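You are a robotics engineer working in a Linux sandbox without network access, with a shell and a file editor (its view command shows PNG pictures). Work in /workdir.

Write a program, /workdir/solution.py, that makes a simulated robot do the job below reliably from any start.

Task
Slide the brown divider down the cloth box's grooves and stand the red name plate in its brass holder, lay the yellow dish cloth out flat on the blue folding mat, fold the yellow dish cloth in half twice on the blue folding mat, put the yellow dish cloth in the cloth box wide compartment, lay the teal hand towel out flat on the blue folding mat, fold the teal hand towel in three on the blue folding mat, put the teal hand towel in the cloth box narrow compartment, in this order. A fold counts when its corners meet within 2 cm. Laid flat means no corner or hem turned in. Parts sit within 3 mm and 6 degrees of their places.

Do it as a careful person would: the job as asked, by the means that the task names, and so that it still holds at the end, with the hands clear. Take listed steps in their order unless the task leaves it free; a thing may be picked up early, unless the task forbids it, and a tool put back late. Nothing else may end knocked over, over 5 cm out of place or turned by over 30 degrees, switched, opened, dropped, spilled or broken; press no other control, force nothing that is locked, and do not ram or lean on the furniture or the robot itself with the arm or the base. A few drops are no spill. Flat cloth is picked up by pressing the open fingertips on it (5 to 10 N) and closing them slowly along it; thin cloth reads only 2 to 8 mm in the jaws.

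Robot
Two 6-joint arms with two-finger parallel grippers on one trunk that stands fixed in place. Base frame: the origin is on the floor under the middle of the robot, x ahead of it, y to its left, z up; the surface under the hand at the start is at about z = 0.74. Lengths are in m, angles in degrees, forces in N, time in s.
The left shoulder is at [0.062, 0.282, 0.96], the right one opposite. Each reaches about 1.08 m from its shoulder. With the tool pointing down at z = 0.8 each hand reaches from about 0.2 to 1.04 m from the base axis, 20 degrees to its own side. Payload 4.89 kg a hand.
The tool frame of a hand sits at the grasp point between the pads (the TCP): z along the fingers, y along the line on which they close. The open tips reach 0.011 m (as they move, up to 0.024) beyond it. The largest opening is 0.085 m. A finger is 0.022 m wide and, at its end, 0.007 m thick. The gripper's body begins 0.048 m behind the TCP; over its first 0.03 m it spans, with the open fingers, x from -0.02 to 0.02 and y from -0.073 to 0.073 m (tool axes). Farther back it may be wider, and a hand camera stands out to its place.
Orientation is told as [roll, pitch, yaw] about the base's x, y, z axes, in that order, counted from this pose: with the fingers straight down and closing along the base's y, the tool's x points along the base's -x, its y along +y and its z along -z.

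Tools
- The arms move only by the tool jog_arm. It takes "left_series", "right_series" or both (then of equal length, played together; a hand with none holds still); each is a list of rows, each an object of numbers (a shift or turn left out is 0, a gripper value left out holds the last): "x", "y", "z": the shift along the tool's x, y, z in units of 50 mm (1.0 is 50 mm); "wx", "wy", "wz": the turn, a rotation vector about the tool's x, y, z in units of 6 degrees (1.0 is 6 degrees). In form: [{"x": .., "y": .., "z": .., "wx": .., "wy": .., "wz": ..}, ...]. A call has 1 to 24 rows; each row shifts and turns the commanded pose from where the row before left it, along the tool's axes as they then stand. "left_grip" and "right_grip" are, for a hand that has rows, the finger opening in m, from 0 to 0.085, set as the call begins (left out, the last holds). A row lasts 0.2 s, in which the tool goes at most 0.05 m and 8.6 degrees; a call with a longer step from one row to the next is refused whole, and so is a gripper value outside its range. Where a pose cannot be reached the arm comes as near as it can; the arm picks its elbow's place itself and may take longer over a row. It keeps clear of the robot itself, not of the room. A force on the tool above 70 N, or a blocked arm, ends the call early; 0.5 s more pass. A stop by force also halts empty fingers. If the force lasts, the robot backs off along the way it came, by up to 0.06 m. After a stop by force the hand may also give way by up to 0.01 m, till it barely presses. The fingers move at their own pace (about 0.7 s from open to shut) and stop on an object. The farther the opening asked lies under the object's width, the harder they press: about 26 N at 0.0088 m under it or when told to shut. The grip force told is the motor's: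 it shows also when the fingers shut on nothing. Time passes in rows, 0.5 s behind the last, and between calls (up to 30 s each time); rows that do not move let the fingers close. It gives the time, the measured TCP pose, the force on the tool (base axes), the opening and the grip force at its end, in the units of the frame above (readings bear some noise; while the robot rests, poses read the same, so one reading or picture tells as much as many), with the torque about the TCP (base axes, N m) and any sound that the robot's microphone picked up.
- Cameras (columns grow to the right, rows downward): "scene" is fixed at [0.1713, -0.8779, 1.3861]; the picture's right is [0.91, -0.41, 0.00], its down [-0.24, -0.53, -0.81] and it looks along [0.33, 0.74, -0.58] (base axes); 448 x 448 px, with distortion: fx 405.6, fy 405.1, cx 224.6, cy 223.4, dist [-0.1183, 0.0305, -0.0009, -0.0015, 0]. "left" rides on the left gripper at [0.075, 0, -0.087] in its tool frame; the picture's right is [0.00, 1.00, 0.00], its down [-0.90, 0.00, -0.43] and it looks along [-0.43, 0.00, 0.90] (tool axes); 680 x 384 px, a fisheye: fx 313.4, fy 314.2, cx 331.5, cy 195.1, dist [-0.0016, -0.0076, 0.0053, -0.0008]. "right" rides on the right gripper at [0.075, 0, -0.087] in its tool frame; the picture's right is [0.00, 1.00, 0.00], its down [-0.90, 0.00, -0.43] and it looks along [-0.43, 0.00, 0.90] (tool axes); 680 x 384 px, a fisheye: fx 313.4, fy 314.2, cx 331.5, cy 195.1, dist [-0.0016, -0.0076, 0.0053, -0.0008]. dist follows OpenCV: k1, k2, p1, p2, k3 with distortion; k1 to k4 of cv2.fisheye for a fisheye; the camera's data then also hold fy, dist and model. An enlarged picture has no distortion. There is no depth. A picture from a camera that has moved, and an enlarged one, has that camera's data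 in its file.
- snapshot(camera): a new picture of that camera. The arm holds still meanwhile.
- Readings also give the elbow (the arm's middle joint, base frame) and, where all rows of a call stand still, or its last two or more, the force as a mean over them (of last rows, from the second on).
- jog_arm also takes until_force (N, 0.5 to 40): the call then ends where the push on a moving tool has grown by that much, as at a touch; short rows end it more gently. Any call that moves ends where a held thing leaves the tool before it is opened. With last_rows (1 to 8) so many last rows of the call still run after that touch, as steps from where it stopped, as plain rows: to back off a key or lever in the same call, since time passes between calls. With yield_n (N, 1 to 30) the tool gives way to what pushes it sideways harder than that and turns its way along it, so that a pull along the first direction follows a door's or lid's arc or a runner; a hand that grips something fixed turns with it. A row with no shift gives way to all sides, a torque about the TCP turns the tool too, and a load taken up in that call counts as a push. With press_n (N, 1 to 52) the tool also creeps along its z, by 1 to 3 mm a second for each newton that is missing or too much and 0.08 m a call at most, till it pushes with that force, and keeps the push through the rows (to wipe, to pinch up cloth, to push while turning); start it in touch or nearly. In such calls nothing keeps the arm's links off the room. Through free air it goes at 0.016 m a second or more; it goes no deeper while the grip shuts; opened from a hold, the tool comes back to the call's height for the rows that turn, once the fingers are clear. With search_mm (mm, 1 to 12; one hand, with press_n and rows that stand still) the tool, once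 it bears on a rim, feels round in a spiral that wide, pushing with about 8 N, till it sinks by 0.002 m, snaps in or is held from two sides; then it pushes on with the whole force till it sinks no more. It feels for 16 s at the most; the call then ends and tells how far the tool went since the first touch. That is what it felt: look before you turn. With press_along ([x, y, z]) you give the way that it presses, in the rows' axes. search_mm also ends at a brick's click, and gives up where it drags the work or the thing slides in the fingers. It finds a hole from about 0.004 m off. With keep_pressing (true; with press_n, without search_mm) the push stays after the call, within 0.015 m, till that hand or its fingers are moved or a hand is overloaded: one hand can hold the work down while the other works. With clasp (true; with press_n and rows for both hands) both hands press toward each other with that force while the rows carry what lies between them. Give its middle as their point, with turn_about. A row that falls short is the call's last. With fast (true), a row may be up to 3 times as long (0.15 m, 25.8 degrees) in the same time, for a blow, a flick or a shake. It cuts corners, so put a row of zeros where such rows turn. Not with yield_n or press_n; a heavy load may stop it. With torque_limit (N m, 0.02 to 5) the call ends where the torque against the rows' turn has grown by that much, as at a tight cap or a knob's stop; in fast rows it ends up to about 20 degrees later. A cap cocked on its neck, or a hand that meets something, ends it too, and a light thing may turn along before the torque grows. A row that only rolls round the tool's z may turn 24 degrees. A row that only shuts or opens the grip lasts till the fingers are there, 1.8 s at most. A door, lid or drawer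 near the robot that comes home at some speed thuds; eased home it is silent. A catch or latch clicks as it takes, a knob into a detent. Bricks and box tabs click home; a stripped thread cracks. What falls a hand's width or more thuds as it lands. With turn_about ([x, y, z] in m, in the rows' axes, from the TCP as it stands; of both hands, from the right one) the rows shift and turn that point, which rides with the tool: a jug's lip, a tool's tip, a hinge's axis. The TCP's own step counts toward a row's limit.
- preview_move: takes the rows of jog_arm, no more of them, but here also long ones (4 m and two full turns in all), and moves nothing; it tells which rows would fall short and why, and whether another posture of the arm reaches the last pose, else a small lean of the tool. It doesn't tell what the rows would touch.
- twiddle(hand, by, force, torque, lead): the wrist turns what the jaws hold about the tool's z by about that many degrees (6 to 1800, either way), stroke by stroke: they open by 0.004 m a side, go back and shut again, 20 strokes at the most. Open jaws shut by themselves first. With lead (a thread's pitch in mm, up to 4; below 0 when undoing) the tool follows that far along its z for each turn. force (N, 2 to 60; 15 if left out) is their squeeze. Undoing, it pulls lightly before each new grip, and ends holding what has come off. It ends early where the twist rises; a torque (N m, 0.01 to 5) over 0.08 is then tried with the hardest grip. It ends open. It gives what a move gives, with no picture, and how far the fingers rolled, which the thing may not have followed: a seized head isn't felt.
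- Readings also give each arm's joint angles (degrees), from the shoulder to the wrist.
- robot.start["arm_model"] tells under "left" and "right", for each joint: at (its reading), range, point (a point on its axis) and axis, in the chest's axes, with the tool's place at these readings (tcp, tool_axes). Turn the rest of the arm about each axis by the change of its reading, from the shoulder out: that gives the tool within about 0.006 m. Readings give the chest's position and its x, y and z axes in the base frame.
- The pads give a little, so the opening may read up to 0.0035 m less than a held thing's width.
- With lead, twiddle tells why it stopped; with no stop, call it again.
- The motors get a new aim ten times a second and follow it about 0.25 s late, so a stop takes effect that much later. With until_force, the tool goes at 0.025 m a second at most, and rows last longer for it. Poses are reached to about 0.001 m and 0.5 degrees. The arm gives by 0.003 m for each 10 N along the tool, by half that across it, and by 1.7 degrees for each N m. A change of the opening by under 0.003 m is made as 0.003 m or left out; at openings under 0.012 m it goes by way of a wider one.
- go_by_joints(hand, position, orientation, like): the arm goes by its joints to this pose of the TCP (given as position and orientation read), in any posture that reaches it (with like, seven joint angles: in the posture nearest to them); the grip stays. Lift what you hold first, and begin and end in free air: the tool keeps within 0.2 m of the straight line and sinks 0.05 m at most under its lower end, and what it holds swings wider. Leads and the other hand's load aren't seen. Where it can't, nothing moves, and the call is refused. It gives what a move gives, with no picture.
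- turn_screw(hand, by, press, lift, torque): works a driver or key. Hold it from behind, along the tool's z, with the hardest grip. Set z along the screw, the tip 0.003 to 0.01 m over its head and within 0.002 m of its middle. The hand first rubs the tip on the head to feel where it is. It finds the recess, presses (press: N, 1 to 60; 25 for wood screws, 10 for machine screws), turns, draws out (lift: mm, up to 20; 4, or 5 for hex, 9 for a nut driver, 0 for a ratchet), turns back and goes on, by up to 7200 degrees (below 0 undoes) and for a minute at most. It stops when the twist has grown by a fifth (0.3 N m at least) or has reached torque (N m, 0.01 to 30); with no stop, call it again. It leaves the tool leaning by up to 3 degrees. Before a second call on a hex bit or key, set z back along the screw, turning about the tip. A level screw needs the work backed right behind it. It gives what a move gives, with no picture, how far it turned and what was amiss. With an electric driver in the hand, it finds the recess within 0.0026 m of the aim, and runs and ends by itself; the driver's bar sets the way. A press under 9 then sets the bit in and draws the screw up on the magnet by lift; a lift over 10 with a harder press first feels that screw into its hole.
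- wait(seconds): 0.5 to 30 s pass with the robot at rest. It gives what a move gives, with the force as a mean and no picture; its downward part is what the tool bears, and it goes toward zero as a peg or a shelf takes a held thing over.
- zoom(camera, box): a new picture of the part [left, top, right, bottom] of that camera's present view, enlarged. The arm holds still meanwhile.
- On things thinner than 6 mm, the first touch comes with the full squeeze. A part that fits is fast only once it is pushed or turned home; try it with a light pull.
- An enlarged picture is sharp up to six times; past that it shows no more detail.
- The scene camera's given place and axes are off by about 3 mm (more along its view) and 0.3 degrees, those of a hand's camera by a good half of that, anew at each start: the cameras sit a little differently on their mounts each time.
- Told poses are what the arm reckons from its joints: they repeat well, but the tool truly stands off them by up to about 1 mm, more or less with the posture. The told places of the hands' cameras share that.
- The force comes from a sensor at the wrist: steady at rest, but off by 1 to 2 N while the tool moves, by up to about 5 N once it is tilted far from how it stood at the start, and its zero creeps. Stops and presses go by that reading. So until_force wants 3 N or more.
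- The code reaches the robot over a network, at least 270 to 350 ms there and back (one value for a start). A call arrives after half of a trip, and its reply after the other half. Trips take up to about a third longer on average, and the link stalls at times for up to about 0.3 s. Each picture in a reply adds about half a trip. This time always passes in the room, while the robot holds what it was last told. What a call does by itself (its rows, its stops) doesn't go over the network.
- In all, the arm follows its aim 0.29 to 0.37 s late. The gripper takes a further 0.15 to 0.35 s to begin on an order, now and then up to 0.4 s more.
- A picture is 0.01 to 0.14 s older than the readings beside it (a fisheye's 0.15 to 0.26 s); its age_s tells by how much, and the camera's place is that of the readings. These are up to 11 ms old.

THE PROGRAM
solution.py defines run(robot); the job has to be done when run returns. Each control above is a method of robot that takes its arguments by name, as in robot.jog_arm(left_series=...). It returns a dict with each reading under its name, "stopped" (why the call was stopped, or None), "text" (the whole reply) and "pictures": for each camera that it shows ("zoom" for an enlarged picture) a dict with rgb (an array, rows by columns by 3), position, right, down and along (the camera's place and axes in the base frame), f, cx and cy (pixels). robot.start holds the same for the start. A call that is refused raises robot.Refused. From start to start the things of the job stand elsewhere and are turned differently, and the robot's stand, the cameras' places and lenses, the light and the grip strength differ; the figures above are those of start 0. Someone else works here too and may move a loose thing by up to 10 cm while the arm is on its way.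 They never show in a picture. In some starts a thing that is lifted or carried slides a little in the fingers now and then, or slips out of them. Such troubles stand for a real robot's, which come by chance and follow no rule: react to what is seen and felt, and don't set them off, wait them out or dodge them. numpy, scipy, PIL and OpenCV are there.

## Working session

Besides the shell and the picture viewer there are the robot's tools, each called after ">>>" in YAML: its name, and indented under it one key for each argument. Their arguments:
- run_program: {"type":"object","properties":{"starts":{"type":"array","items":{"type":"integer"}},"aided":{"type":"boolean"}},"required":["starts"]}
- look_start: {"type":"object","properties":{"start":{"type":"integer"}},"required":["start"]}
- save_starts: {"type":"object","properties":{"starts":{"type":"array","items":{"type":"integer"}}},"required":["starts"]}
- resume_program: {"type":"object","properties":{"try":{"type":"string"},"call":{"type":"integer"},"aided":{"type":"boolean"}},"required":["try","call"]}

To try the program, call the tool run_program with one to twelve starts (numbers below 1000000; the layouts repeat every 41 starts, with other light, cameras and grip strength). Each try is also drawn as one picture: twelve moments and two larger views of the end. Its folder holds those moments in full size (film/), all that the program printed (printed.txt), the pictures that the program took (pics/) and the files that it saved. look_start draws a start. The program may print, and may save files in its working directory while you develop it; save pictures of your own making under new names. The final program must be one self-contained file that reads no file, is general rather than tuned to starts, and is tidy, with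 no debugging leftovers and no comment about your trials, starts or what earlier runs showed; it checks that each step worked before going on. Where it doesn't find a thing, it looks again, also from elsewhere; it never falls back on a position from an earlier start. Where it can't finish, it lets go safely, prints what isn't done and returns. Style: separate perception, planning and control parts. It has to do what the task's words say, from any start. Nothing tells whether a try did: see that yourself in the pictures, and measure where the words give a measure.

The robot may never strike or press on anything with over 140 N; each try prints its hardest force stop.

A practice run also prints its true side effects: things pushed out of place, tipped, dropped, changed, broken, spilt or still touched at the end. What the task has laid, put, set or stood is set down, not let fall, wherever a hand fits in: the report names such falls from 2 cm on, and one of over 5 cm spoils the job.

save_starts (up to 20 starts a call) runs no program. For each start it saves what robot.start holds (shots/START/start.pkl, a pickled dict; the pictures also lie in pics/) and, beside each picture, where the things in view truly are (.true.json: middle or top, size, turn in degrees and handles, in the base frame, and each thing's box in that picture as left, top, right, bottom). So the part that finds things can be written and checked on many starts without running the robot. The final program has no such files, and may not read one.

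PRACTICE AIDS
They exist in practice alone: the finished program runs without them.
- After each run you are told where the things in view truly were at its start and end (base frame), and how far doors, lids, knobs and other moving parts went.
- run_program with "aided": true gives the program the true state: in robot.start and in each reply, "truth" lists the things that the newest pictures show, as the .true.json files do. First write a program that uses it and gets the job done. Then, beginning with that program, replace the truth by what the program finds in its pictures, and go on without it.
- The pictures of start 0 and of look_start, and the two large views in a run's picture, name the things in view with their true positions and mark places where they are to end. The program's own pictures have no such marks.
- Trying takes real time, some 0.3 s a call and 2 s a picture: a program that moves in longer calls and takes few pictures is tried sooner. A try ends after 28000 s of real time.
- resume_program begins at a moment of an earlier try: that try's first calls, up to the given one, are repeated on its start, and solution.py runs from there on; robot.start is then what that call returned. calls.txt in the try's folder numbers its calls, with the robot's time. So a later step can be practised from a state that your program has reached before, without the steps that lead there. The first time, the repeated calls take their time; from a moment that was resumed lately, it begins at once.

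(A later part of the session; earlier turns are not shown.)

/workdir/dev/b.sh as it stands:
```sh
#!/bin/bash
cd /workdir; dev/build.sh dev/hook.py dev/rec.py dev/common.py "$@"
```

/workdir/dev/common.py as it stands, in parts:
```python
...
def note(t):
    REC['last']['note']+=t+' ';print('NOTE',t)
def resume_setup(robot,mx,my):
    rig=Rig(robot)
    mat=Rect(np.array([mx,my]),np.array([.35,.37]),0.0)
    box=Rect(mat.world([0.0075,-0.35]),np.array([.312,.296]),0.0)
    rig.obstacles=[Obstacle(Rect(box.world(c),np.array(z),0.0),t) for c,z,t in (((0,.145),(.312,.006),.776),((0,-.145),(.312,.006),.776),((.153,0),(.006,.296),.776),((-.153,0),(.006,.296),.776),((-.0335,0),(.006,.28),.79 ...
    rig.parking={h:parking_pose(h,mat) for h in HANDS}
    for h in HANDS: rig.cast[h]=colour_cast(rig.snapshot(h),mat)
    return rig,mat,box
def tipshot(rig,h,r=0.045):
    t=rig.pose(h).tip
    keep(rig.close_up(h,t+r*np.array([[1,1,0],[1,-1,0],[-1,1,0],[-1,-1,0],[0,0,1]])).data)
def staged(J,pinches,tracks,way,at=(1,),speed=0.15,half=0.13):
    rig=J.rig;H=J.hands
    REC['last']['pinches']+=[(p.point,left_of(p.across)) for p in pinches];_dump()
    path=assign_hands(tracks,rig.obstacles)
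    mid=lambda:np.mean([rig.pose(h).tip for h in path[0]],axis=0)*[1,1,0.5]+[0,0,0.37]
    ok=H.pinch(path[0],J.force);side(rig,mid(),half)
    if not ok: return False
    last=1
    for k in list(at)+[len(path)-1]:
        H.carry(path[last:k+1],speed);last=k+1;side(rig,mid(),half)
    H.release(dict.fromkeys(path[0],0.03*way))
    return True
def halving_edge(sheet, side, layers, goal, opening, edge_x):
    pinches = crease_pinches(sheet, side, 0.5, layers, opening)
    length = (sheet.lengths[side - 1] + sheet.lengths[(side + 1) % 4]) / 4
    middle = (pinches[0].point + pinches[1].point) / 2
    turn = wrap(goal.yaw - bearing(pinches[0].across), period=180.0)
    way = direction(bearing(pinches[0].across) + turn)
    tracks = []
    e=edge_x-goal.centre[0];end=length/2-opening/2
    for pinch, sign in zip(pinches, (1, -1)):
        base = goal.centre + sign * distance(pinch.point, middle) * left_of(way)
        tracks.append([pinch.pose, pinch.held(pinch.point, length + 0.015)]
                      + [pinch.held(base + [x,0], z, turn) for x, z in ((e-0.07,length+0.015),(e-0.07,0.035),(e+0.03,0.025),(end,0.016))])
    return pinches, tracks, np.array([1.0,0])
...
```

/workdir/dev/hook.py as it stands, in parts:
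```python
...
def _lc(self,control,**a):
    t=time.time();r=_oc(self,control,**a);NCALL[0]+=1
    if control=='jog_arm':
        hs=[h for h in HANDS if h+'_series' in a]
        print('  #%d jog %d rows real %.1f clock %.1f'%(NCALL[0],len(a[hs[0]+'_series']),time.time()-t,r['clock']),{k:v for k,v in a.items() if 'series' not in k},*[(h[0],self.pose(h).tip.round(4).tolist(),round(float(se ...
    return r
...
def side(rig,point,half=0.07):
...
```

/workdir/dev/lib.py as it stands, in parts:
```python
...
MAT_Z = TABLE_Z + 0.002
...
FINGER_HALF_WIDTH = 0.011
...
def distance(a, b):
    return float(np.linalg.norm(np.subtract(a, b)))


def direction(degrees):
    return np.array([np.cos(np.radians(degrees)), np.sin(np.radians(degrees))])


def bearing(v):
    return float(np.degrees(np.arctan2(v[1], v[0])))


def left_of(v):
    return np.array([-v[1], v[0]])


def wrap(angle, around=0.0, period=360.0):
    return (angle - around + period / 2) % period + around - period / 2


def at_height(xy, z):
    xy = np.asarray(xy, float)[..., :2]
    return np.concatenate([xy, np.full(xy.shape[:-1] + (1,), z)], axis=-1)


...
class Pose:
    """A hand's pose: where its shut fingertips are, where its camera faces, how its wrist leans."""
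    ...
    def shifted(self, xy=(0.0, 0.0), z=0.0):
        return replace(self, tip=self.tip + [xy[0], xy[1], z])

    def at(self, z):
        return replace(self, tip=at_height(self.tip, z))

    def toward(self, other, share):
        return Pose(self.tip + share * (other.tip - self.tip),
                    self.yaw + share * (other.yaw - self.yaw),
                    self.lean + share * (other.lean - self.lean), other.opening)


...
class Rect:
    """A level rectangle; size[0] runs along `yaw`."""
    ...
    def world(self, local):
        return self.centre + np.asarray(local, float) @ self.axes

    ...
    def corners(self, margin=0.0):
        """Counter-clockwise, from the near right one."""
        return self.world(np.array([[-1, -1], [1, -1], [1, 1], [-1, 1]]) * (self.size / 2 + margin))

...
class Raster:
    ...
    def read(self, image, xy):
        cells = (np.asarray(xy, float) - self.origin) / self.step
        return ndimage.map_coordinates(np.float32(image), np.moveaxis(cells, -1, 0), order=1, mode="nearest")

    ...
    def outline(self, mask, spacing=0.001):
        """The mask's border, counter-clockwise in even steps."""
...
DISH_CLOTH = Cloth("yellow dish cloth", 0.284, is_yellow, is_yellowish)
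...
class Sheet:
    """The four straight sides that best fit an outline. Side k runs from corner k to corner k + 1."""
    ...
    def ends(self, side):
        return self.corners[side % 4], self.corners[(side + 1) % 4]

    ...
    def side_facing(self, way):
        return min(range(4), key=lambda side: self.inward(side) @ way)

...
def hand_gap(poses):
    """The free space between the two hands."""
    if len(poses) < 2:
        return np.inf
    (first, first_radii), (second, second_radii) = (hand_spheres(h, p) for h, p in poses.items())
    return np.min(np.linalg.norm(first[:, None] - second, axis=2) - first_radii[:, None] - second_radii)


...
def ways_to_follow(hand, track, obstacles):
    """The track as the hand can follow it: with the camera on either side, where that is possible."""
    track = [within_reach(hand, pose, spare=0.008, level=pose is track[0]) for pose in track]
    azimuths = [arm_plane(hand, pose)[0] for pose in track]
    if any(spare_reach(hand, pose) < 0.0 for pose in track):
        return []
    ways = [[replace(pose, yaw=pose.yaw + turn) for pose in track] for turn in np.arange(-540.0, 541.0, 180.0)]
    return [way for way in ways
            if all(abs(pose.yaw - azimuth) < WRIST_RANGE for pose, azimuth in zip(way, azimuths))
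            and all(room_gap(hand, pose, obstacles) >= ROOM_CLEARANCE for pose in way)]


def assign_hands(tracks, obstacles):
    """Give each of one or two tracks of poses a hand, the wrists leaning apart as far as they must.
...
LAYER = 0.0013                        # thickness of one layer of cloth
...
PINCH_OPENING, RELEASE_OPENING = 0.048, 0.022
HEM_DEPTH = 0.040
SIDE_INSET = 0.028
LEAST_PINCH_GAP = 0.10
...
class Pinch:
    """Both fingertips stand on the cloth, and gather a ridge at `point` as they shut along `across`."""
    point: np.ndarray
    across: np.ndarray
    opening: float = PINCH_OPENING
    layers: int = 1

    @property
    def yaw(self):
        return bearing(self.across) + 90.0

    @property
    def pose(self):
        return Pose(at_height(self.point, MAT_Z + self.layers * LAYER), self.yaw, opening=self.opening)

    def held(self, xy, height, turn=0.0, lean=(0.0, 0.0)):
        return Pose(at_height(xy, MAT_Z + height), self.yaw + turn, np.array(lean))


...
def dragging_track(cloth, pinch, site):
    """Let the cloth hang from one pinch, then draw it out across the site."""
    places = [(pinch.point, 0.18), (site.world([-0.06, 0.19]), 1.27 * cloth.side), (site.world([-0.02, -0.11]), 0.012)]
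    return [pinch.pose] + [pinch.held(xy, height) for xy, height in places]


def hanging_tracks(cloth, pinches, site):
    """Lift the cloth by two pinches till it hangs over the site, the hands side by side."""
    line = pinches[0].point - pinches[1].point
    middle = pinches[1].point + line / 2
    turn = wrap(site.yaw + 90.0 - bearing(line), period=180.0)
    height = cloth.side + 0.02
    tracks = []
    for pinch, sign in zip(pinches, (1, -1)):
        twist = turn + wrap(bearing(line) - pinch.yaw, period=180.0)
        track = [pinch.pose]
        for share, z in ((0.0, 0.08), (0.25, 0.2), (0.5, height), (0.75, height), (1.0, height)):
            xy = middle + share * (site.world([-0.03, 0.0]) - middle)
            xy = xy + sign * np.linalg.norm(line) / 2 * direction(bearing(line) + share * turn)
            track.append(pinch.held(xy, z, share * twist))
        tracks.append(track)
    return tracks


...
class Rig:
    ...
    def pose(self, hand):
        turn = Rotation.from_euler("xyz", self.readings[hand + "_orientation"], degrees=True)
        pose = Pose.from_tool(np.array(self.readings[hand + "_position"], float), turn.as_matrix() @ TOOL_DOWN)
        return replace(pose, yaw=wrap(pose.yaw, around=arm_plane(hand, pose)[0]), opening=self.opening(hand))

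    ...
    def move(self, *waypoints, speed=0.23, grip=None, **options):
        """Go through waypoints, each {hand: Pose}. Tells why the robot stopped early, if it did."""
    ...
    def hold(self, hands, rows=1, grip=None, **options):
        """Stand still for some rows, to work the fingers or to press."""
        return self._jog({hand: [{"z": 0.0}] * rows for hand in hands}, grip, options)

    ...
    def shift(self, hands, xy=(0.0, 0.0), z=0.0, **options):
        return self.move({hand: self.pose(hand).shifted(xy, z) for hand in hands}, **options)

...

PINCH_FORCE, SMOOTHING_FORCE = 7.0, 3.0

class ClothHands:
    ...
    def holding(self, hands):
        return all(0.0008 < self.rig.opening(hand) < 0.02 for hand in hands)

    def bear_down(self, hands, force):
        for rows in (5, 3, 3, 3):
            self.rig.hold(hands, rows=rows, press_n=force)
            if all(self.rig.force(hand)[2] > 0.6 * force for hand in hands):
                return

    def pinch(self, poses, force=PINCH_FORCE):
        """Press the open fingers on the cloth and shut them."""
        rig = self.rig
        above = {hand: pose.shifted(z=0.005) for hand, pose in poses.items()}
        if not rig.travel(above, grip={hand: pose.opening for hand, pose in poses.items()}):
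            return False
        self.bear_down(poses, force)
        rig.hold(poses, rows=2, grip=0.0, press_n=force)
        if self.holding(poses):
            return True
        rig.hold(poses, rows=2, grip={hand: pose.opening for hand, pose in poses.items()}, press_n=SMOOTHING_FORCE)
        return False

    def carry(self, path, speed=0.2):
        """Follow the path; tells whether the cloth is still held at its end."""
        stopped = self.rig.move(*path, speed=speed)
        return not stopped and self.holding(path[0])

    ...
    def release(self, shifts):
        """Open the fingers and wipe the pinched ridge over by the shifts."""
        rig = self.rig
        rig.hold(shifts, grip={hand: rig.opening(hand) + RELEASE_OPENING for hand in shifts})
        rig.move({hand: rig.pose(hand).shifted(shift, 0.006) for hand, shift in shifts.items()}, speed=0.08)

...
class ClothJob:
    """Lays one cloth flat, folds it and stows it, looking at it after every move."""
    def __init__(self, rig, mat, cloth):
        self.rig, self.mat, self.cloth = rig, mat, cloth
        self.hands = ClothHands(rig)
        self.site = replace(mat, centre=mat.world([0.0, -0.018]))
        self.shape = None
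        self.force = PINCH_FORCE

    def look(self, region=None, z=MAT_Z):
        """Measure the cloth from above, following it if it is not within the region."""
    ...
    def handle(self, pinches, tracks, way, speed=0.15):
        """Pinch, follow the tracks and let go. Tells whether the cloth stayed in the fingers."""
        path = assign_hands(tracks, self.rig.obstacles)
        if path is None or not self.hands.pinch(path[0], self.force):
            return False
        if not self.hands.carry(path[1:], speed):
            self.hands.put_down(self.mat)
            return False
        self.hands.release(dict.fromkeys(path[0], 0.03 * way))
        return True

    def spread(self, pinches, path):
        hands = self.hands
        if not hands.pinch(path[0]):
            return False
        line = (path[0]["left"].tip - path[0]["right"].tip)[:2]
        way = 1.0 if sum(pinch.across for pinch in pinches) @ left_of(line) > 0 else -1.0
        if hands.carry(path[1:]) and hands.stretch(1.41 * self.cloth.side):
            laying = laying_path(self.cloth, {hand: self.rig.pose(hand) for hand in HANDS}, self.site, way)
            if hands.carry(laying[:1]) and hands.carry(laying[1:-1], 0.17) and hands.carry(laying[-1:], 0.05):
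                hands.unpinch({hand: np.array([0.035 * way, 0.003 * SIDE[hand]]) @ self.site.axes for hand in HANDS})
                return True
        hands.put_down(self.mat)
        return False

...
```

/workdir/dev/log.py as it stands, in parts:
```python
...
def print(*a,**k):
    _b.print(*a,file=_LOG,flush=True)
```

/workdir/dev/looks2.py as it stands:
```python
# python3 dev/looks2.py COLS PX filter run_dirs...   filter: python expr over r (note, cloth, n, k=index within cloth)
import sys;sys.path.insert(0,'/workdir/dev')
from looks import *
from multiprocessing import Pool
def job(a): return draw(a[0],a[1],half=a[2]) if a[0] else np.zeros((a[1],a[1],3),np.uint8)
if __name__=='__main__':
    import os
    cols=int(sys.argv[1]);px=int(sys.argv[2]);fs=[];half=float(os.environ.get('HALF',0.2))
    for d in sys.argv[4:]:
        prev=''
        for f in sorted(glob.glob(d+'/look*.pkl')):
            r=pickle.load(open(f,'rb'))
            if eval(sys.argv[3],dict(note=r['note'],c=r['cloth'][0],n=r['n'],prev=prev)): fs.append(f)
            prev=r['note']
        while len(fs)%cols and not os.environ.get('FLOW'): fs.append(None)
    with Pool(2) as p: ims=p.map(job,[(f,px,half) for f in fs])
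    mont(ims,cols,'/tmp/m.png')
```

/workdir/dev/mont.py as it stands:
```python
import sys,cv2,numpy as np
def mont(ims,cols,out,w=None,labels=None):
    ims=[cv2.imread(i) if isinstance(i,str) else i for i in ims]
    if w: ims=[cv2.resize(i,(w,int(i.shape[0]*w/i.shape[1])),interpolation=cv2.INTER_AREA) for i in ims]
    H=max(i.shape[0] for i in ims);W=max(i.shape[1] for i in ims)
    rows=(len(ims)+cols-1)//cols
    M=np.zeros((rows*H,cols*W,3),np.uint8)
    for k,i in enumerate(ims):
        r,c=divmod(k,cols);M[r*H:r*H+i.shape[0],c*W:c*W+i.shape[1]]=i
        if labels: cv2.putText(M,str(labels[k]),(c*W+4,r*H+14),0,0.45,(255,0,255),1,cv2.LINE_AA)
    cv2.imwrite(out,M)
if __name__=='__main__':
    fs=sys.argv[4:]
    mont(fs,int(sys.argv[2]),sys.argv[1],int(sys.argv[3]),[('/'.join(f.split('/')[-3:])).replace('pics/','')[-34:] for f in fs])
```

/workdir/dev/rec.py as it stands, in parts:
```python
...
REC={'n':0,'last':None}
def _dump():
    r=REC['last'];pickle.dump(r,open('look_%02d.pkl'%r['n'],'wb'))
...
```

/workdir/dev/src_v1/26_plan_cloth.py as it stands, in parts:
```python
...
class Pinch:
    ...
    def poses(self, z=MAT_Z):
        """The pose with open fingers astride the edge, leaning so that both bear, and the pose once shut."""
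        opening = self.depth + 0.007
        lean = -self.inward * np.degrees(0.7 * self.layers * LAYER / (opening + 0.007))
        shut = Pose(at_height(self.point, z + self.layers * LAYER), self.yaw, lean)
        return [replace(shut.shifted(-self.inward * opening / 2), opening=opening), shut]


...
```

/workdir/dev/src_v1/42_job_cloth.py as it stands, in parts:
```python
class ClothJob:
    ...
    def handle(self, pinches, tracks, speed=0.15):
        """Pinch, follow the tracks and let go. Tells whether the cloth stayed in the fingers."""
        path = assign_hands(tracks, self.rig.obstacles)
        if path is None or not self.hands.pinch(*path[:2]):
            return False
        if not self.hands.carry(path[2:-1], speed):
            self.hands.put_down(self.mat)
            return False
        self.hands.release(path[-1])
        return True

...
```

View /tmp/m.png

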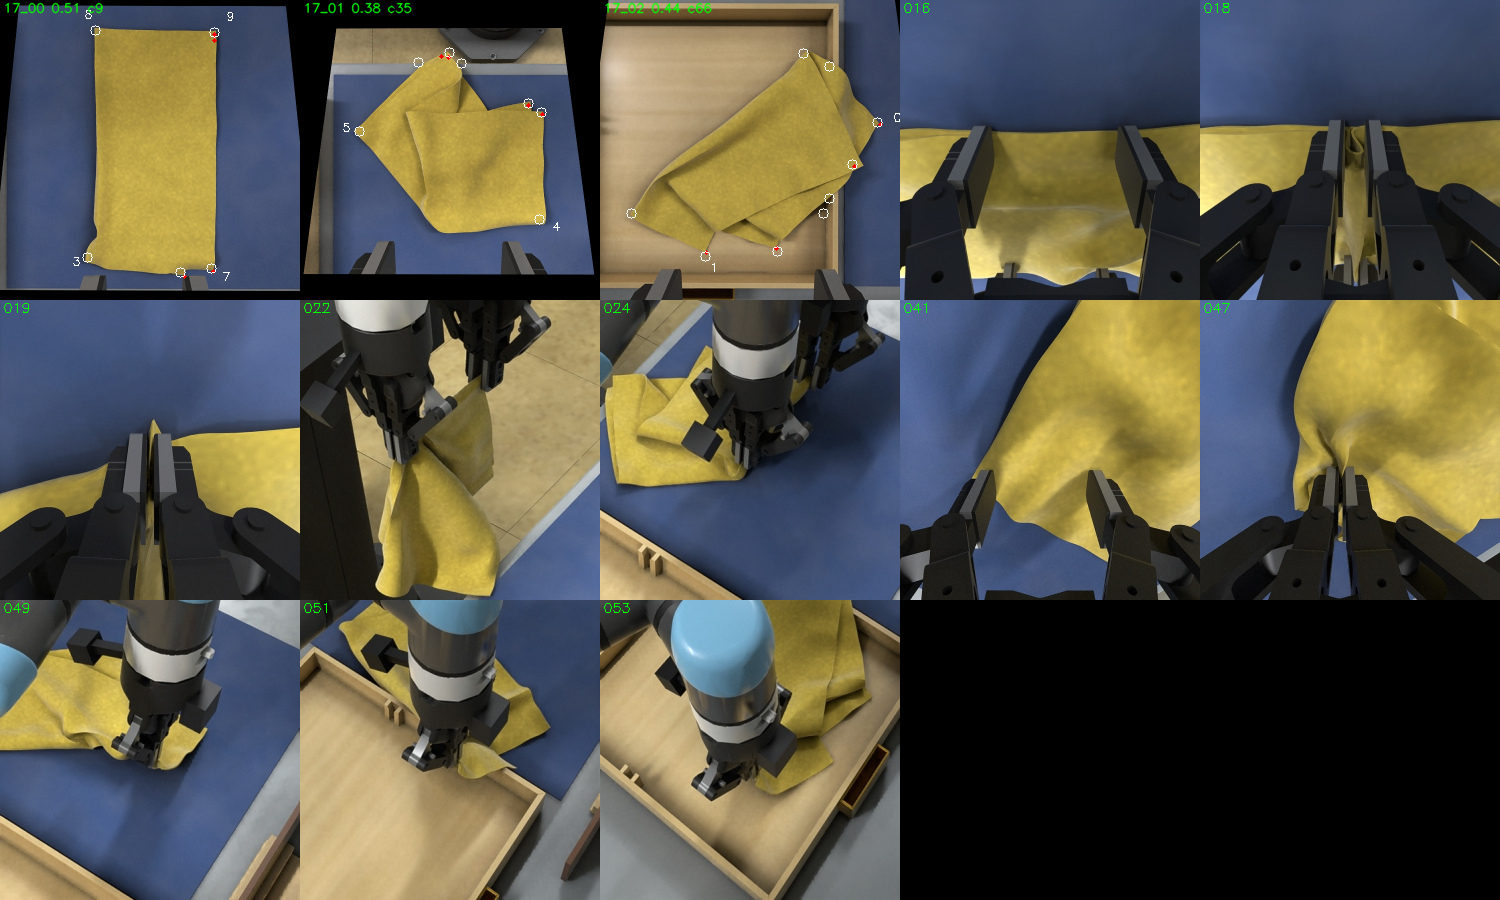

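```bash
cd /workdir && ls runs | awk -F_ '{print $1}' | uniq -c | tr '\n' ' '; echo; for d in runs/00[2-9]* runs/01[0-9]*; do f=$d/log.txt; [ -f $f ] || f=$d/printed.txt; n=$(grep -c -E "area 0\.(2[3-9]|3[0-6]) " $f); echo -n "$(basename $d):$(wc -l < $d/calls.txt) "; done; echo; cat dev/t10.py; sed -n 1,200p dev/src_v1/26_plan_cloth.py | grep -n "def \|^[A-Z]" 
```

```text
      1 002       1 005       1 006       4 007       6 008       3 009       1 010       1 011       1 012       1 013       1 014       1 015       1 016       1 017       1 018       1 019      12 020      12 021       1 022       1 023       1 024       1 025       1 026 
002_start1: 005_start0:17 006_start0:16 007_start0:23 007_start1:23 007_start2:23 007_start3:23 008_start1:26 008_start11:26 008_start14:26 008_start32:26 008_start4:26 008_start6:26 009_start0:94 009_start2:102 009_start4:102 010_start2:95 011_start2:68 012_start2:76 013_start2:80 014_start2:95 015_start2:139 016_start2:112 017_start2:128 018_start2:142 019_start2:157 
@guarded
def run(robot):
    rig,mat,box=setup(robot)
    rnd=np.random.default_rng(int(robot.start['left_position'][0]*1e4))
    for cloth in (DISH_CLOTH,HAND_TOWEL):
        J=begin(rig,mat,cloth)
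        try: J.flatten()
        except StepFailed as e: print('FAILED',e)
        near=lambda: J.look(Rect(J.site.centre,np.array([.3,.3]),0.0).corners(0.02))
        if cloth is DISH_CLOTH:
            sheet=Sheet(J.shape.outline);note('fold1')
            J.handle(*halving(sheet,sheet.side_facing([0,1]),1,J.site));near()
            sheet=Sheet(J.shape.outline)
            J.force=rnd.choice([7.0,12.0]);op=rnd.choice([0.03,0.045]);note('fold2 F%d o%d'%(J.force,op*1000))
            J.handle(*halving(sheet,sheet.side_facing([-1,0]),2,J.site,op));near()
            comp=Rect(box.world([0.06,0]),np.array([.179,.28]),0.0)
            sheet=Sheet(J.shape.outline);k=sheet.side_facing([1,0]);note('stow')
            pinch=Pinch(np.mean(sheet.ends(k),axis=0)+0.015*sheet.inward(k),sheet.inward(k),0.05,4)
            way=np.array([0,-1.0]);turn=wrap(bearing(-way)-bearing(pinch.across))
            prof=landing_profile(0.142,0.03)
            track=[pinch.pose,pinch.held(pinch.point+0.05*pinch.across,0.09),pinch.held(pinch.point+0.05*pinch.across,0.185),pinch.held(comp.centre-0.09*way,0.185,turn)]
            track+=[pinch.held(comp.centre+(x+0.02)*way,z+0.008,turn,l*way) for x,z,l in prof]
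            J.handle([pinch],[track],way)
        else:
            sheet=Sheet(J.shape.outline);note('pleat')
            J.handle(*pleating(sheet,sheet.side_facing([1,0])),speed=0.1);near()
            comp=Rect(box.world([-0.0935,0]),np.array([.113,.28]),0.0)
            sheet=Sheet(J.shape.outline)
            J.force=rnd.choice([7.0,12.0]);op=rnd.choice([0.03,0.045]);note('stow F%d o%d'%(J.force,op*1000))
            pinches=[Pinch(np.mean(sheet.ends(k),axis=0)+(op/2+0.012)*sheet.inward(k),sheet.inward(k),op,3) for k in (sheet.side_facing([0,1]),sheet.side_facing([0,-1]))]
            line=pinches[0].point-pinches[1].point;turn=wrap(90-bearing(line));gap=np.linalg.norm(line)-op
            tracks=[[p.pose,p.held(p.point+op/2*p.across,0.1),p.held(comp.centre+[0,s*gap/2],0.1,turn),p.held(comp.centre+[0,s*gap/2],0.016,turn)] for p,s in zip(pinches,(1,-1))]
            REC['last']['pinches']+=[(p.point,left_of(p.across)) for p in pinches];_dump()
            path=assign_hands(tracks,rig.obstacles)
            H=J.hands
            rig.travel({h:p.shifted(z=0.005) for h,p in path[0].items()},grip=op)
            H.bear_down(HANDS,J.force)
            rig.move({h:rig.pose(h).shifted(op/2*p.across) for h,p in zip(path[0],pinches)},speed=0.03,press_n=J.force)
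            rig.hold(HANDS,rows=2,grip=0.0,press_n=J.force)
            H.carry(path[1:2]);side(rig,at_height(sheet.centre,0.8),0.17)
            H.carry(path[2:])
            H.unpinch({h:np.array([0,SIDE[h]*op/2]) for h in HANDS})
        J.look(comp.corners(0.02),BOX_FLOOR_Z)
6:LAYER = 0.0013                        # thickness of one layer of cloth
7:RELEASE_OPENING = 0.022
8:LEAST_PINCH_GAP = 0.10
20:    def point(self):
24:    def yaw(self):
27:    def poses(self, z=MAT_Z):
35:def sweep_off(pose, way, length):
40:def vertex_pinch(vertex, toward):
49:def opening_pairs(cloth, shape):
80:def hem_pairs(cloth, shape):
92:def lifting_options(cloth, shape):
103:def dragging_track(cloth, pinch, mat):
111:def hanging_tracks(cloth, pinches, mat):
129:def laying_path(cloth, hanging, mat, way):
142:def side_pinch(sheet, side, place, depth, layers):
150:def folding_track(pinch, target):
164:def folding(sheet, side, share, layers):
175:def stowing_by_spine(sheet, spine, compartment):
187:def stowing_by_ends(sheet, compartment):grep: runs/002_start1/printed.txt: No such file or directory
bash: runs/002_start1/calls.txt: No such file or directory
```

```bash
cd /workdir && grep -hE "LOOK|NOTE|TRIAL" runs/01[5-9]*/log.txt | cut -c1-230; sed -n 138,200p dev/src_v1/26_plan_cloth.py; python3 dev/looks2.py 7 215 "True" runs/016_start2 runs/017_start2 runs/018_start2 runs/019_start2
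```

```text
    path.append({hand: sweep_off(pose, way * mat.axes[0], 0.035) for hand, pose in path[-1].items()})
    return [{hand: within_reach(hand, pose, spare=0.008) for hand, pose in poses.items()} for poses in path]


def side_pinch(sheet, side, place, depth, layers):
    """A pinch across a side, `place` from its start, taking in whatever sticks out there."""
    start, end = sheet.ends(side)
    along, inward = unit(end - start), sheet.inward(side)
    beside = sheet.outline[np.abs((sheet.outline - start) @ along - place) < FINGER_HALF_WIDTH]
    return Pinch(start + place * along + np.min((beside - start) @ inward) * inward, inward, depth, layers)


def folding_track(pinch, target):
    """Turn the pinched edge over in a low arc, so that it comes to lie on the target."""
    way = unit(target - pinch.edge)
    goal = target - pinch.depth * way
    rise = 0.23 * distance(pinch.point, goal) + 0.008
    track = pinch.poses()
    for angle in np.linspace(0.0, 180.0, 9)[1:]:
        share = (1 - direction(angle)[0]) / 2
        z = MAT_Z + rise * direction(angle)[1] + pinch.layers * LAYER * (1 + share) + 0.007 * share
        track.append(Pose(at_height(pinch.point + share * (goal - pinch.point), z), pinch.yaw,
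                          25.0 * ramp(angle, 50.0, 160.0) * way))
    return track + [sweep_off(track[-1], way, pinch.depth + 0.01)]


def folding(sheet, side, share, layers):
    """Pinches and tracks that fold a side over, by that share of the way to the opposite one."""
    inset, depth = (0.012, 0.024) if layers == 1 else (0.017, 0.028)
    far_end, far_start = sheet.ends(side + 2)
    along = unit(far_end - far_start)
    pinches = [side_pinch(sheet, side, place, depth, layers) for place in (inset, sheet.lengths[side] - inset)]
    targets = [pinch.edge + share * (opposite - pinch.edge)
               for pinch, opposite in zip(pinches, (far_start + inset * along, far_end - inset * along))]
    return pinches, [folding_track(pinch, target) for pinch, target in zip(pinches, targets)]


def stowing_by_spine(sheet, spine, compartment):
    """Take a folded square by its closed side and draw it down lengthwise into the compartment."""
    pinch = side_pinch(sheet, spine, sheet.lengths[spine] / 2, 0.036, 4)
    way = compartment.axes[1] * -np.sign(compartment.axes[1] @ pinch.inward)
    yaw = pinch.yaw + wrap(bearing(-way) - bearing(pinch.inward))
    track = pinch.poses() + [Pose(at_height(pinch.point + 0.05 * pinch.inward, MAT_Z + 0.09), pinch.yaw),
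                             Pose(at_height(pinch.point + 0.05 * pinch.inward, MAT_Z + 0.175), pinch.yaw)]
    track += [Pose(at_height(compartment.centre + along * way, BOX_FLOOR_Z + z), yaw)
              for along, z in ((-0.11, 0.175), (-0.11, 0.125), (0.02, 0.025), (0.045, 0.008))]
    return [pinch], [track + [sweep_off(track[-1], way, 0.04)]]


def stowing_by_ends(sheet, compartment):
    """Take a folded strip by both ends and lower it, taut, into the compartment."""
    first = int(np.argmin(sheet.lengths[:2] + sheet.lengths[2:]))
    pinches = [side_pinch(sheet, side, sheet.lengths[side] / 2, 0.028, 3) for side in (first, first + 2)]
    line = pinches[0].point - pinches[1].point
    turn = wrap(compartment.yaw + 90.0 - bearing(line), period=180.0)
    tracks = []
    for pinch, sign in zip(pinches, (1, -1)):
        outward = sign * direction(bearing(line) + turn)
        goal = Pose(at_height(compartment.centre + outward * (np.linalg.norm(line) / 2), BOX_FLOOR_Z + 0.007),
                    pinch.yaw + turn)
        tracks.append(pinch.poses() + [Pose(at_height(pinch.point, MAT_Z + 0.1), pinch.yaw), goal.at(MAT_Z + 0.1),
                                       goal, sweep_off(goal, outward, 0.015)])
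    return pinches, tracksTraceback (most recent call last):
  File "/workdir/dev/looks2.py", line 17, in <module>
    mont(ims,cols,'/tmp/m.png')
    ~~~~^^^^^^^^^^^^^^^^^^^^^^^
  File "/workdir/dev/mont.py", line 5, in mont
    H=max(i.shape[0] for i in ims);W=max(i.shape[1] for i in ims)
ValueError: max() iterable argument is empty
```

View /tmp/m.png

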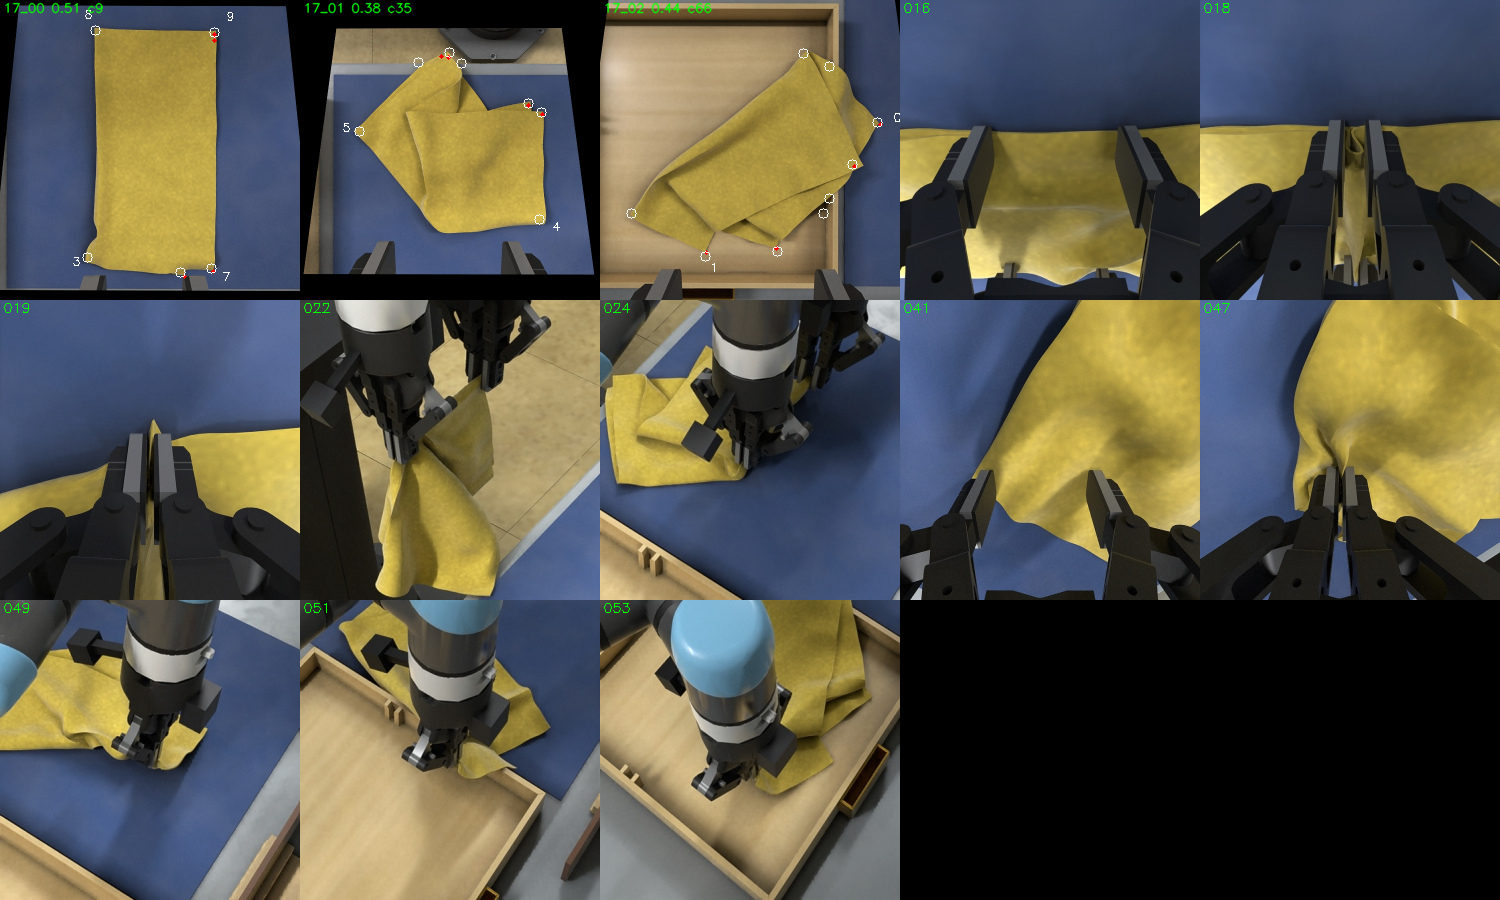

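```bash
cd /workdir && for r in 014 015 016 017 018 019; do echo $r $(ls runs/${r}_start2 | tr '\n' ' ' | cut -c1-200); grep -v "jog" runs/${r}_start2/printed.txt | cut -c1-200 | tail -6; done; ls runs/019_start2/film
```

```text
014 calls.txt film film.png log.txt pics printed.txt solution.py
015 calls.txt film film.png log.txt pics printed.txt solution.py
016 calls.txt film film.png log.txt pics printed.txt solution.py
017 calls.txt film film.png log.txt pics printed.txt solution.py
         ~^^^^^^^
  File "solution.py", line 862, in run
    L.pinch(path[0],0.04)
            ~~~~^^^
TypeError: 'NoneType' object is not subscriptable

018 calls.txt film film.png log.txt pics printed.txt solution.py
019 calls.txt film film.png log.txt pics printed.txt solution.py
00_251s.png
01_251s.png
02_265s.png
03_265s.png
04_281s.png
05_281s.png
06_297s.png
07_297s.png
08_314s.png
09_314s.png
10_323s.png
11_323s.png
```

```bash
cd /workdir && for r in 016 017 018 019; do echo $r; grep -v "jog" runs/${r}_start2/log.txt | cut -c1-260 | tail -5; done; ls runs/019_start2/pics | grep png | tr '\n' ' '; python3 - <<'P'
import sys,glob,cv2;sys.path.insert(0,'dev')
from mont import mont
ims=[]
for r in ('018','019'):
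    for f in sorted(glob.glob(f'runs/{r}_start2/pics/*zoom*.png'))[-12:]:
        im=cv2.resize(cv2.imread(f),(190,190));cv2.putText(im,r+' '+f.split('/')[-1][:3],(3,12),0,0.4,(0,255,0),1);ims.append(im)
mont(ims,8,'/tmp/m.png')
P
```

```text
016
RES hang ([[0.462, -0.239, 0.535], [0.502, -0.199, 0.778], [0.498, 0.044, 0.778], [0.449, 0.046, 0.513]], 0.24, 0.788)
RESULT ([[0.536, -0.213, 0.743], [0.813, -0.204, 0.749], [0.819, 0.053, 0.754], [0.553, 0.074, 0.743]], 0.97, 0.756)
RES gap 0.23597170331475326 [0.002, 0.0023]
RES hang ([[0.494, -0.232, 0.656], [0.52, -0.2, 0.898], [0.521, 0.027, 0.904], [0.493, 0.055, 0.652]], 0.23, 0.911)
RESULT ([[0.538, -0.212, 0.743], [0.809, -0.208, 0.75], [0.822, 0.046, 0.756], [0.554, 0.074, 0.743]], 0.97, 0.758)
017
  File "solution.py", line 862, in run
    L.pinch(path[0],0.04)
            ~~~~^^^
TypeError: 'NoneType' object is not subscriptable

018
RESULT fold1 ([[0.556, 0.093, 0.755], [0.823, 0.069, 0.755], [0.825, 0.055, 0.75], [0.553, 0.073, 0.743]], 0.53, 0.76) call 15
RES arrive False gap 0.030 [array([0., 0.]), array([ 0., -0.])]
RES pinch [0.0, 0.0] [[0.556, 0.093], [0.823, 0.069], [0.825, 0.055], [0.553, 0.073]]
RES [[0.556, 0.093], [0.823, 0.07], [0.825, 0.056], [0.553, 0.073]]
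RESULT fold2 ([[0.556, 0.093, 0.755], [0.823, 0.071, 0.748], [0.825, 0.057, 0.745], [0.553, 0.073, 0.743]], 0.53, 0.759) call 30
019
RES arrive True gap 0.166 [array([0., 0.]), array([0., 0.])]
RES pinch [0.0128, 0.0036] [[0.585, -0.218], [0.808, -0.208], [0.822, 0.053], [0.566, 0.057]]
RES up 0.003 [[0.595, -0.218], [0.808, -0.208], [0.822, 0.052], [0.575, 0.058]] [(0.0032, 1.3), (0.0032, 11.3)]
RES pull ([[0.596, -0.231, 0.788], [0.809, -0.208, 0.75], [0.814, 0.05, 0.754], [0.575, 0.054, 0.789]], 0.82, 0.803) [(0.0029, array([ 0.2, -1.4, -0.1])), (0.0032, array([ 0.1,  1.8, -0.1]))]
RESULT end ([[0.571, -0.218, 0.749], [0.8, -0.211, 0.752], [0.814, 0.05, 0.754], [0.548, 0.044, 0.743]], 0.89, 0.764) call 45
147_zoom.png 148_right.png 153_right.png 156_right.png 157_left.png 158_zoom.png 159_zoom.png 164_right.png 170_right.png 172_right.png 173_zoom.png 174_zoom.png 179_right.png 185_right.png 187_right.png 188_zoom.png 189_zoom.png 196_zoom.png 
```

View /tmp/m.png

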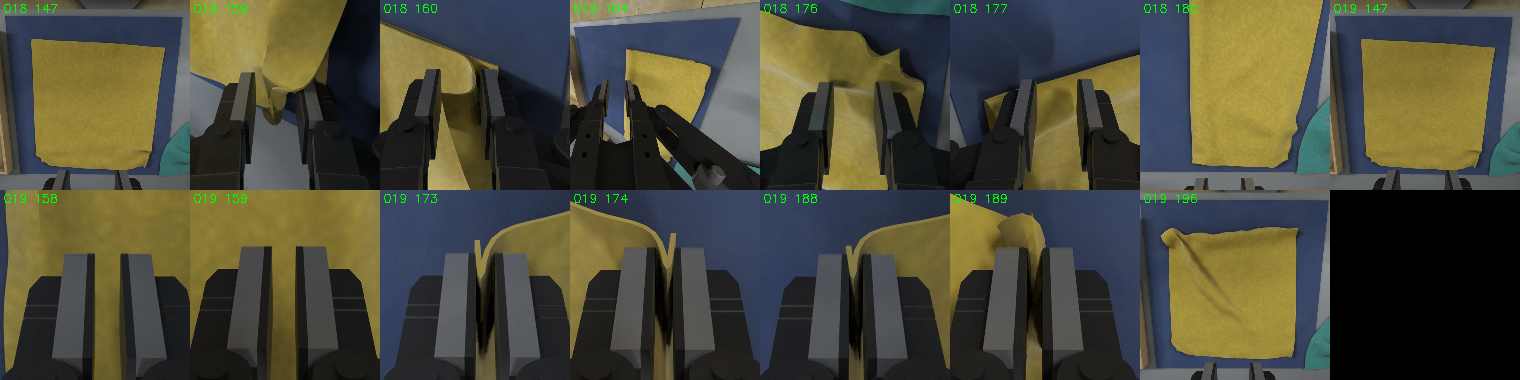

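```bash
cd /workdir && python3 - <<'P'
import re
s=open('src/26_plan_cloth.py').read()
s=s.replace('''    """Both fingertips stand on the cloth, and gather a ridge at `point` as they shut along `across`."""
    point: np.ndarray
    across: np.ndarray
    opening: float = PINCH_OPENING
    layers: int = 1
''','''    """The fingertips gather a ridge of cloth at `point` as they shut along `across`.

    From an edge, the inner finger stays where it is and the outer one sweeps all layers up against it.
    """
    point: np.ndarray
    across: np.ndarray
    opening: float = PINCH_OPENING
    layers: int = 1
    from_edge: bool = False
''').replace('''    def pose(self):
        return Pose(at_height(self.point, MAT_Z + self.layers * LAYER), self.yaw, opening=self.opening)
''','''    def poses(self):
        """The hand with open fingers and with shut ones."""
        shut = self.held(self.point, self.layers * LAYER)
        creep = self.opening / 2 - 0.005 if self.from_edge else 0.0
        return [replace(shut.shifted(-creep * self.across), opening=self.opening), shut]
''').replace("[pinch.pose] + ","pinch.poses + ").replace("track = [pinch.pose]","track = pinch.poses").replace("[pinch.pose, pinch.held(pinch.point, length + 0.015)]","pinch.poses + [pinch.held(pinch.point, length + 0.015)]")
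s=s.rstrip()+'''


def edge_pinch(sheet, side, offset, layers, bite=EDGE_BITE):
    """A pinch of all layers from a side, `offset` from its middle, taking in whatever sticks out there."""
    middle, inward = np.mean(sheet.ends(side), axis=0), sheet.inward(side)
    along = -left_of(inward)
    beside = sheet.outline[np.abs((sheet.outline - middle) @ along - offset) < FINGER_HALF_WIDTH]
    edge = middle + offset * along + np.min((beside - middle) @ inward) * inward
    return Pinch(edge + (bite - 0.005) * inward, inward, bite + 0.01, layers, from_edge=True)


def flipping(sheet, side, offsets, bite=EDGE_BITE):
    """Turn one end of a doubled cloth over onto the other."""
    pinches = [edge_pinch(sheet, side, offset, 2, bite) for offset in offsets]
    tracks = []
    for pinch, offset in zip(pinches, offsets):
        travel = edge_pinch(sheet, side + 2, -offset, 2, bite).point - 0.005 * pinch.across - pinch.point
        arc = [((1 - direction(a)[0]) / 2, direction(a)[1]) for a in np.linspace(0.0, 180.0, 9)[1:]]
        tracks.append(pinch.poses + [pinch.held(pinch.point + share * travel, 0.075 * rise + 0.012 * share, 0.0,
                                                -15.0 * share * pinch.across * 0) for share, rise in arc])
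    return pinches, tracks, pinches[0].across
'''
s=s.replace("HEM_DEPTH = 0.040\n","HEM_DEPTH, EDGE_BITE = 0.040, 0.045\n")
open('src/26_plan_cloth.py','w').write(s)
s=open('src/20_plan_arm.py').read()
s=s.replace("level=pose is track[0]) for pose in track]","level=k < 2) for k, pose in enumerate(track)]")
open('src/20_plan_arm.py','w').write(s)
s=open('src/32_cloth_hands.py').read()
a=s.index("    def pinch(");b=s.index("    def carry(")
s=s[:a]+'''    def pinch(self, opened, shut):
        """Press the open fingers on the cloth and shut them, the hands creeping from one pose to the other."""
        rig = self.rig
        openings = {hand: pose.opening for hand, pose in opened.items()}
        if not rig.travel({hand: pose.shifted(z=0.005) for hand, pose in opened.items()}, grip=openings):
            return False
        creeping = any(distance(opened[hand].tip, shut[hand].tip) > 0.005 for hand in opened)
        force = CREEP_FORCE if creeping else PINCH_FORCE
        self.bear_down(opened, force)
        for share in (0.25, 0.5, 0.75, 1.0) if creeping else ():
            rig.move({hand: pose.toward(shut[hand], share).at(rig.pose(hand).tip[2]) for hand, pose in opened.items()},
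                     grip={hand: width + share * (0.013 - width) for hand, width in openings.items()},
                     speed=0.02, press_n=force)
        rig.hold(opened, rows=2, grip=0.0, press_n=force)
        if self.holding(opened):
            return True
        rig.hold(opened, rows=2, grip=openings, press_n=SMOOTHING_FORCE)
        return False

'''+s[b:]
s=s.replace("PINCH_FORCE, SMOOTHING_FORCE = 7.0, 3.0","PINCH_FORCE, CREEP_FORCE, SMOOTHING_FORCE = 7.0, 5.0, 3.0")
open('src/32_cloth_hands.py','w').write(s)
s=open('src/42_job_cloth.py').read()
s=s.replace("self.hands.pinch(path[0], self.force)","self.hands.pinch(*path[:2])").replace("hands.pinch(path[0])","hands.pinch(*path[:2])").replace("carry(path[1:]","carry(path[2:]").replace("        self.force = PINCH_FORCE\n","")
open('src/42_job_cloth.py','w').write(s)
s=open('dev/common.py').read()
s=s[:s.index("def staged")]+'''def staged(J,pinches,tracks,way,at=(),speed=0.1,half=0.13,sweep=0.045,tips=False):
    rig=J.rig;H=J.hands
    REC['last']['pinches']+=[(p.point,left_of(p.across)) for p in pinches];_dump()
    path=assign_hands(tracks,rig.obstacles)
    mid=lambda:np.mean([rig.pose(h).tip for h in path[0]],axis=0)*[1,1,0.5]+[0,0,0.37]
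    ok=H.pinch(*path[:2])
    if tips:
        for h in path[0]: tipshot(rig,h,0.06)
    if not ok: note('NOPINCH');return False
    last=2
    for k in list(at)+[len(path)-1]:
        H.carry(path[last:k+1],speed);last=k+1;side(rig,mid(),half)
    if tips:
        for h in path[0]: tipshot(rig,h,0.08)
    if sweep: H.release(dict.fromkeys(path[0],sweep*way))
    else: let_go(rig,path[0])
    return True
def let_go(rig,hands,o=0.05):
    rig.hold(hands,grip=o)
    rig.shift(hands,z=0.06)
def stow_track(J,box,facing):
    comp=Rect(box.world([0.06,0]),np.array([.179,.28]),0.0)
    sheet=Sheet(J.shape.outline);k=sheet.side_facing(facing);note('stow')
    pinch=edge_pinch(sheet,k,0.0,6)
    p0=pinch.point;turn=wrap(90-bearing(pinch.across))
    R=comp.centre[0]-p0[0]
    track=pinch.poses+[pinch.held(p0+[R*np.sin(a),-0.08*(1-np.cos(a))],0.025,turn*a/np.pi*2) for a in np.linspace(0,np.pi/2,5)]
    track+=[pinch.held(comp.centre+[0,y],z,turn) for y,z in ((0.19,0.06),(0.11,0.06),(0.03,0.03),(-0.06,0.02))]
    return comp,[pinch],[track]
'''
open('dev/common.py','w').write(s)
s=open('dev/hook.py').read()
s=s.replace("('left_','right_','chest','clock')","('left_','right_','chest','clock','left joints','right joints')")
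open('dev/hook.py','w').write(s)
P
cat > dev/t14.py <<'P'
@guarded
def run(robot):
    rig,mat,box=resume_setup(robot,0.67,-0.13)
    J=ClothJob(rig,mat,DISH_CLOTH);H=J.hands
    near=lambda: J.look(Rect(J.site.centre,np.array([.3,.3]),0.0).corners(0.02))
    near();sheet=Sheet(J.shape.outline)
    staged(J,*flipping(sheet,sheet.side_facing([-1,0]),(-0.047,0.047)),at=(4,6),tips=True)
    near()
P
dev/b.sh dev/t14.py; python3 - <<'P'
import sys;sys.path.insert(0,'/workdir/dev')
from lib import *
r=Rect(np.array([.68,-.138]),np.array([.284,.142]),0.0).corners()
out=np.concatenate([np.linspace(r[k],r[(k+1)%4],200) for k in range(4)]);sheet=Sheet(out)
for f in ([-1,0],[1,0]):
    p,t,w=flipping(sheet,sheet.side_facing(f),(-0.047,0.047))
    path=assign_hands(t,[])
    print(path and [({h:(q.tip.round(3).tolist(),round(q.yaw),q.lean.round(1).tolist()) for h,q in s.items()},round(hand_gap(s),3)) for s in (path[0],path[-1])])
P
```

```text
built
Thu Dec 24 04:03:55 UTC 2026
[({'left': ([0.556, -0.091, 0.745], -90, [0.0, 6.0]), 'right': ([0.556, -0.185, 0.745], 90, [-0.0, -6.0])}, np.float64(0.037)), ({'left': ([0.777, -0.091, 0.754], -90, [0.0, 6.0]), 'right': ([0.777, -0.185, 0.754], 90, [-0.0, -6.0])}, np.float64(0.037))]
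[({'right': ([0.804, -0.185, 0.745], 90, [-0.0, -6.0]), 'left': ([0.804, -0.091, 0.745], -90, [0.0, 6.0])}, np.float64(0.037)), ({'right': ([0.583, -0.185, 0.754], 90, [-0.0, -6.0]), 'left': ([0.583, -0.091, 0.754], -90, [0.0, 6.0])}, np.float64(0.037))]
```

>>> resume_program:
  try: "runs/023_start17"
  call: 71
  aided: true

```text
start 17: the program ran to its end; ended at 177 s after 38 calls; force stops 0; side effects: none; picture: runs/027_start17/film.png
truly, at the start (base frame, m): brown divider middle [0.89, -0.248, 0.768], turned -91.0 degrees; red name plate middle [0.95, -0.248, 0.781], turned -91.0 degrees; yellow dish cloth middle [0.609, 0.177, 0.758], its own corners [[0.587, 0.185, 0.741], [0.597, 0.119, 0.741], [0.644, 0.171, 0.741], [0.604, 0.275, 0.742]], 25% lying open; blue folding mat top [0.67, -0.13, 0.742], turned -90.0 degrees; cloth box wide compartment top [0.737, -0.48, 0.746], turned -90.0 degrees; teal hand towel middle [0.86, 0.166, 0.755], its own corners [[0.894, 0.255, 0.765], [0.931, 0.177, 0.741], [0.938, 0.064, 0.741], [0.764, 0.152, 0.741]], 38% lying open; cloth box narrow compartment top [0.583, -0.48, 0.746], turned -90.0 degrees; cloth box middle [0.685, -0.48, 0.758], turned -90.0 degrees
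truly, at the end (base frame, m): brown divider middle [0.89, -0.248, 0.768], turned -91.0 degrees; red name plate middle [0.95, -0.248, 0.781], turned -91.0 degrees; yellow dish cloth middle [0.749, -0.139, 0.748], its own corners [[0.822, -0.069, 0.743], [0.8, -0.065, 0.762], [0.793, -0.061, 0.754], [0.829, -0.103, 0.743]], 27% lying open; blue folding mat top [0.67, -0.13, 0.742], turned -90.0 degrees; cloth box wide compartment top [0.737, -0.48, 0.746], turned -90.0 degrees; teal hand towel middle [0.86, 0.166, 0.755], its own corners [[0.894, 0.255, 0.765], [0.931, 0.177, 0.741], [0.938, 0.064, 0.741], [0.764, 0.152, 0.741]], 38% lying open; cloth box narrow compartment top [0.583, -0.48, 0.746], turned -90.0 degrees
```

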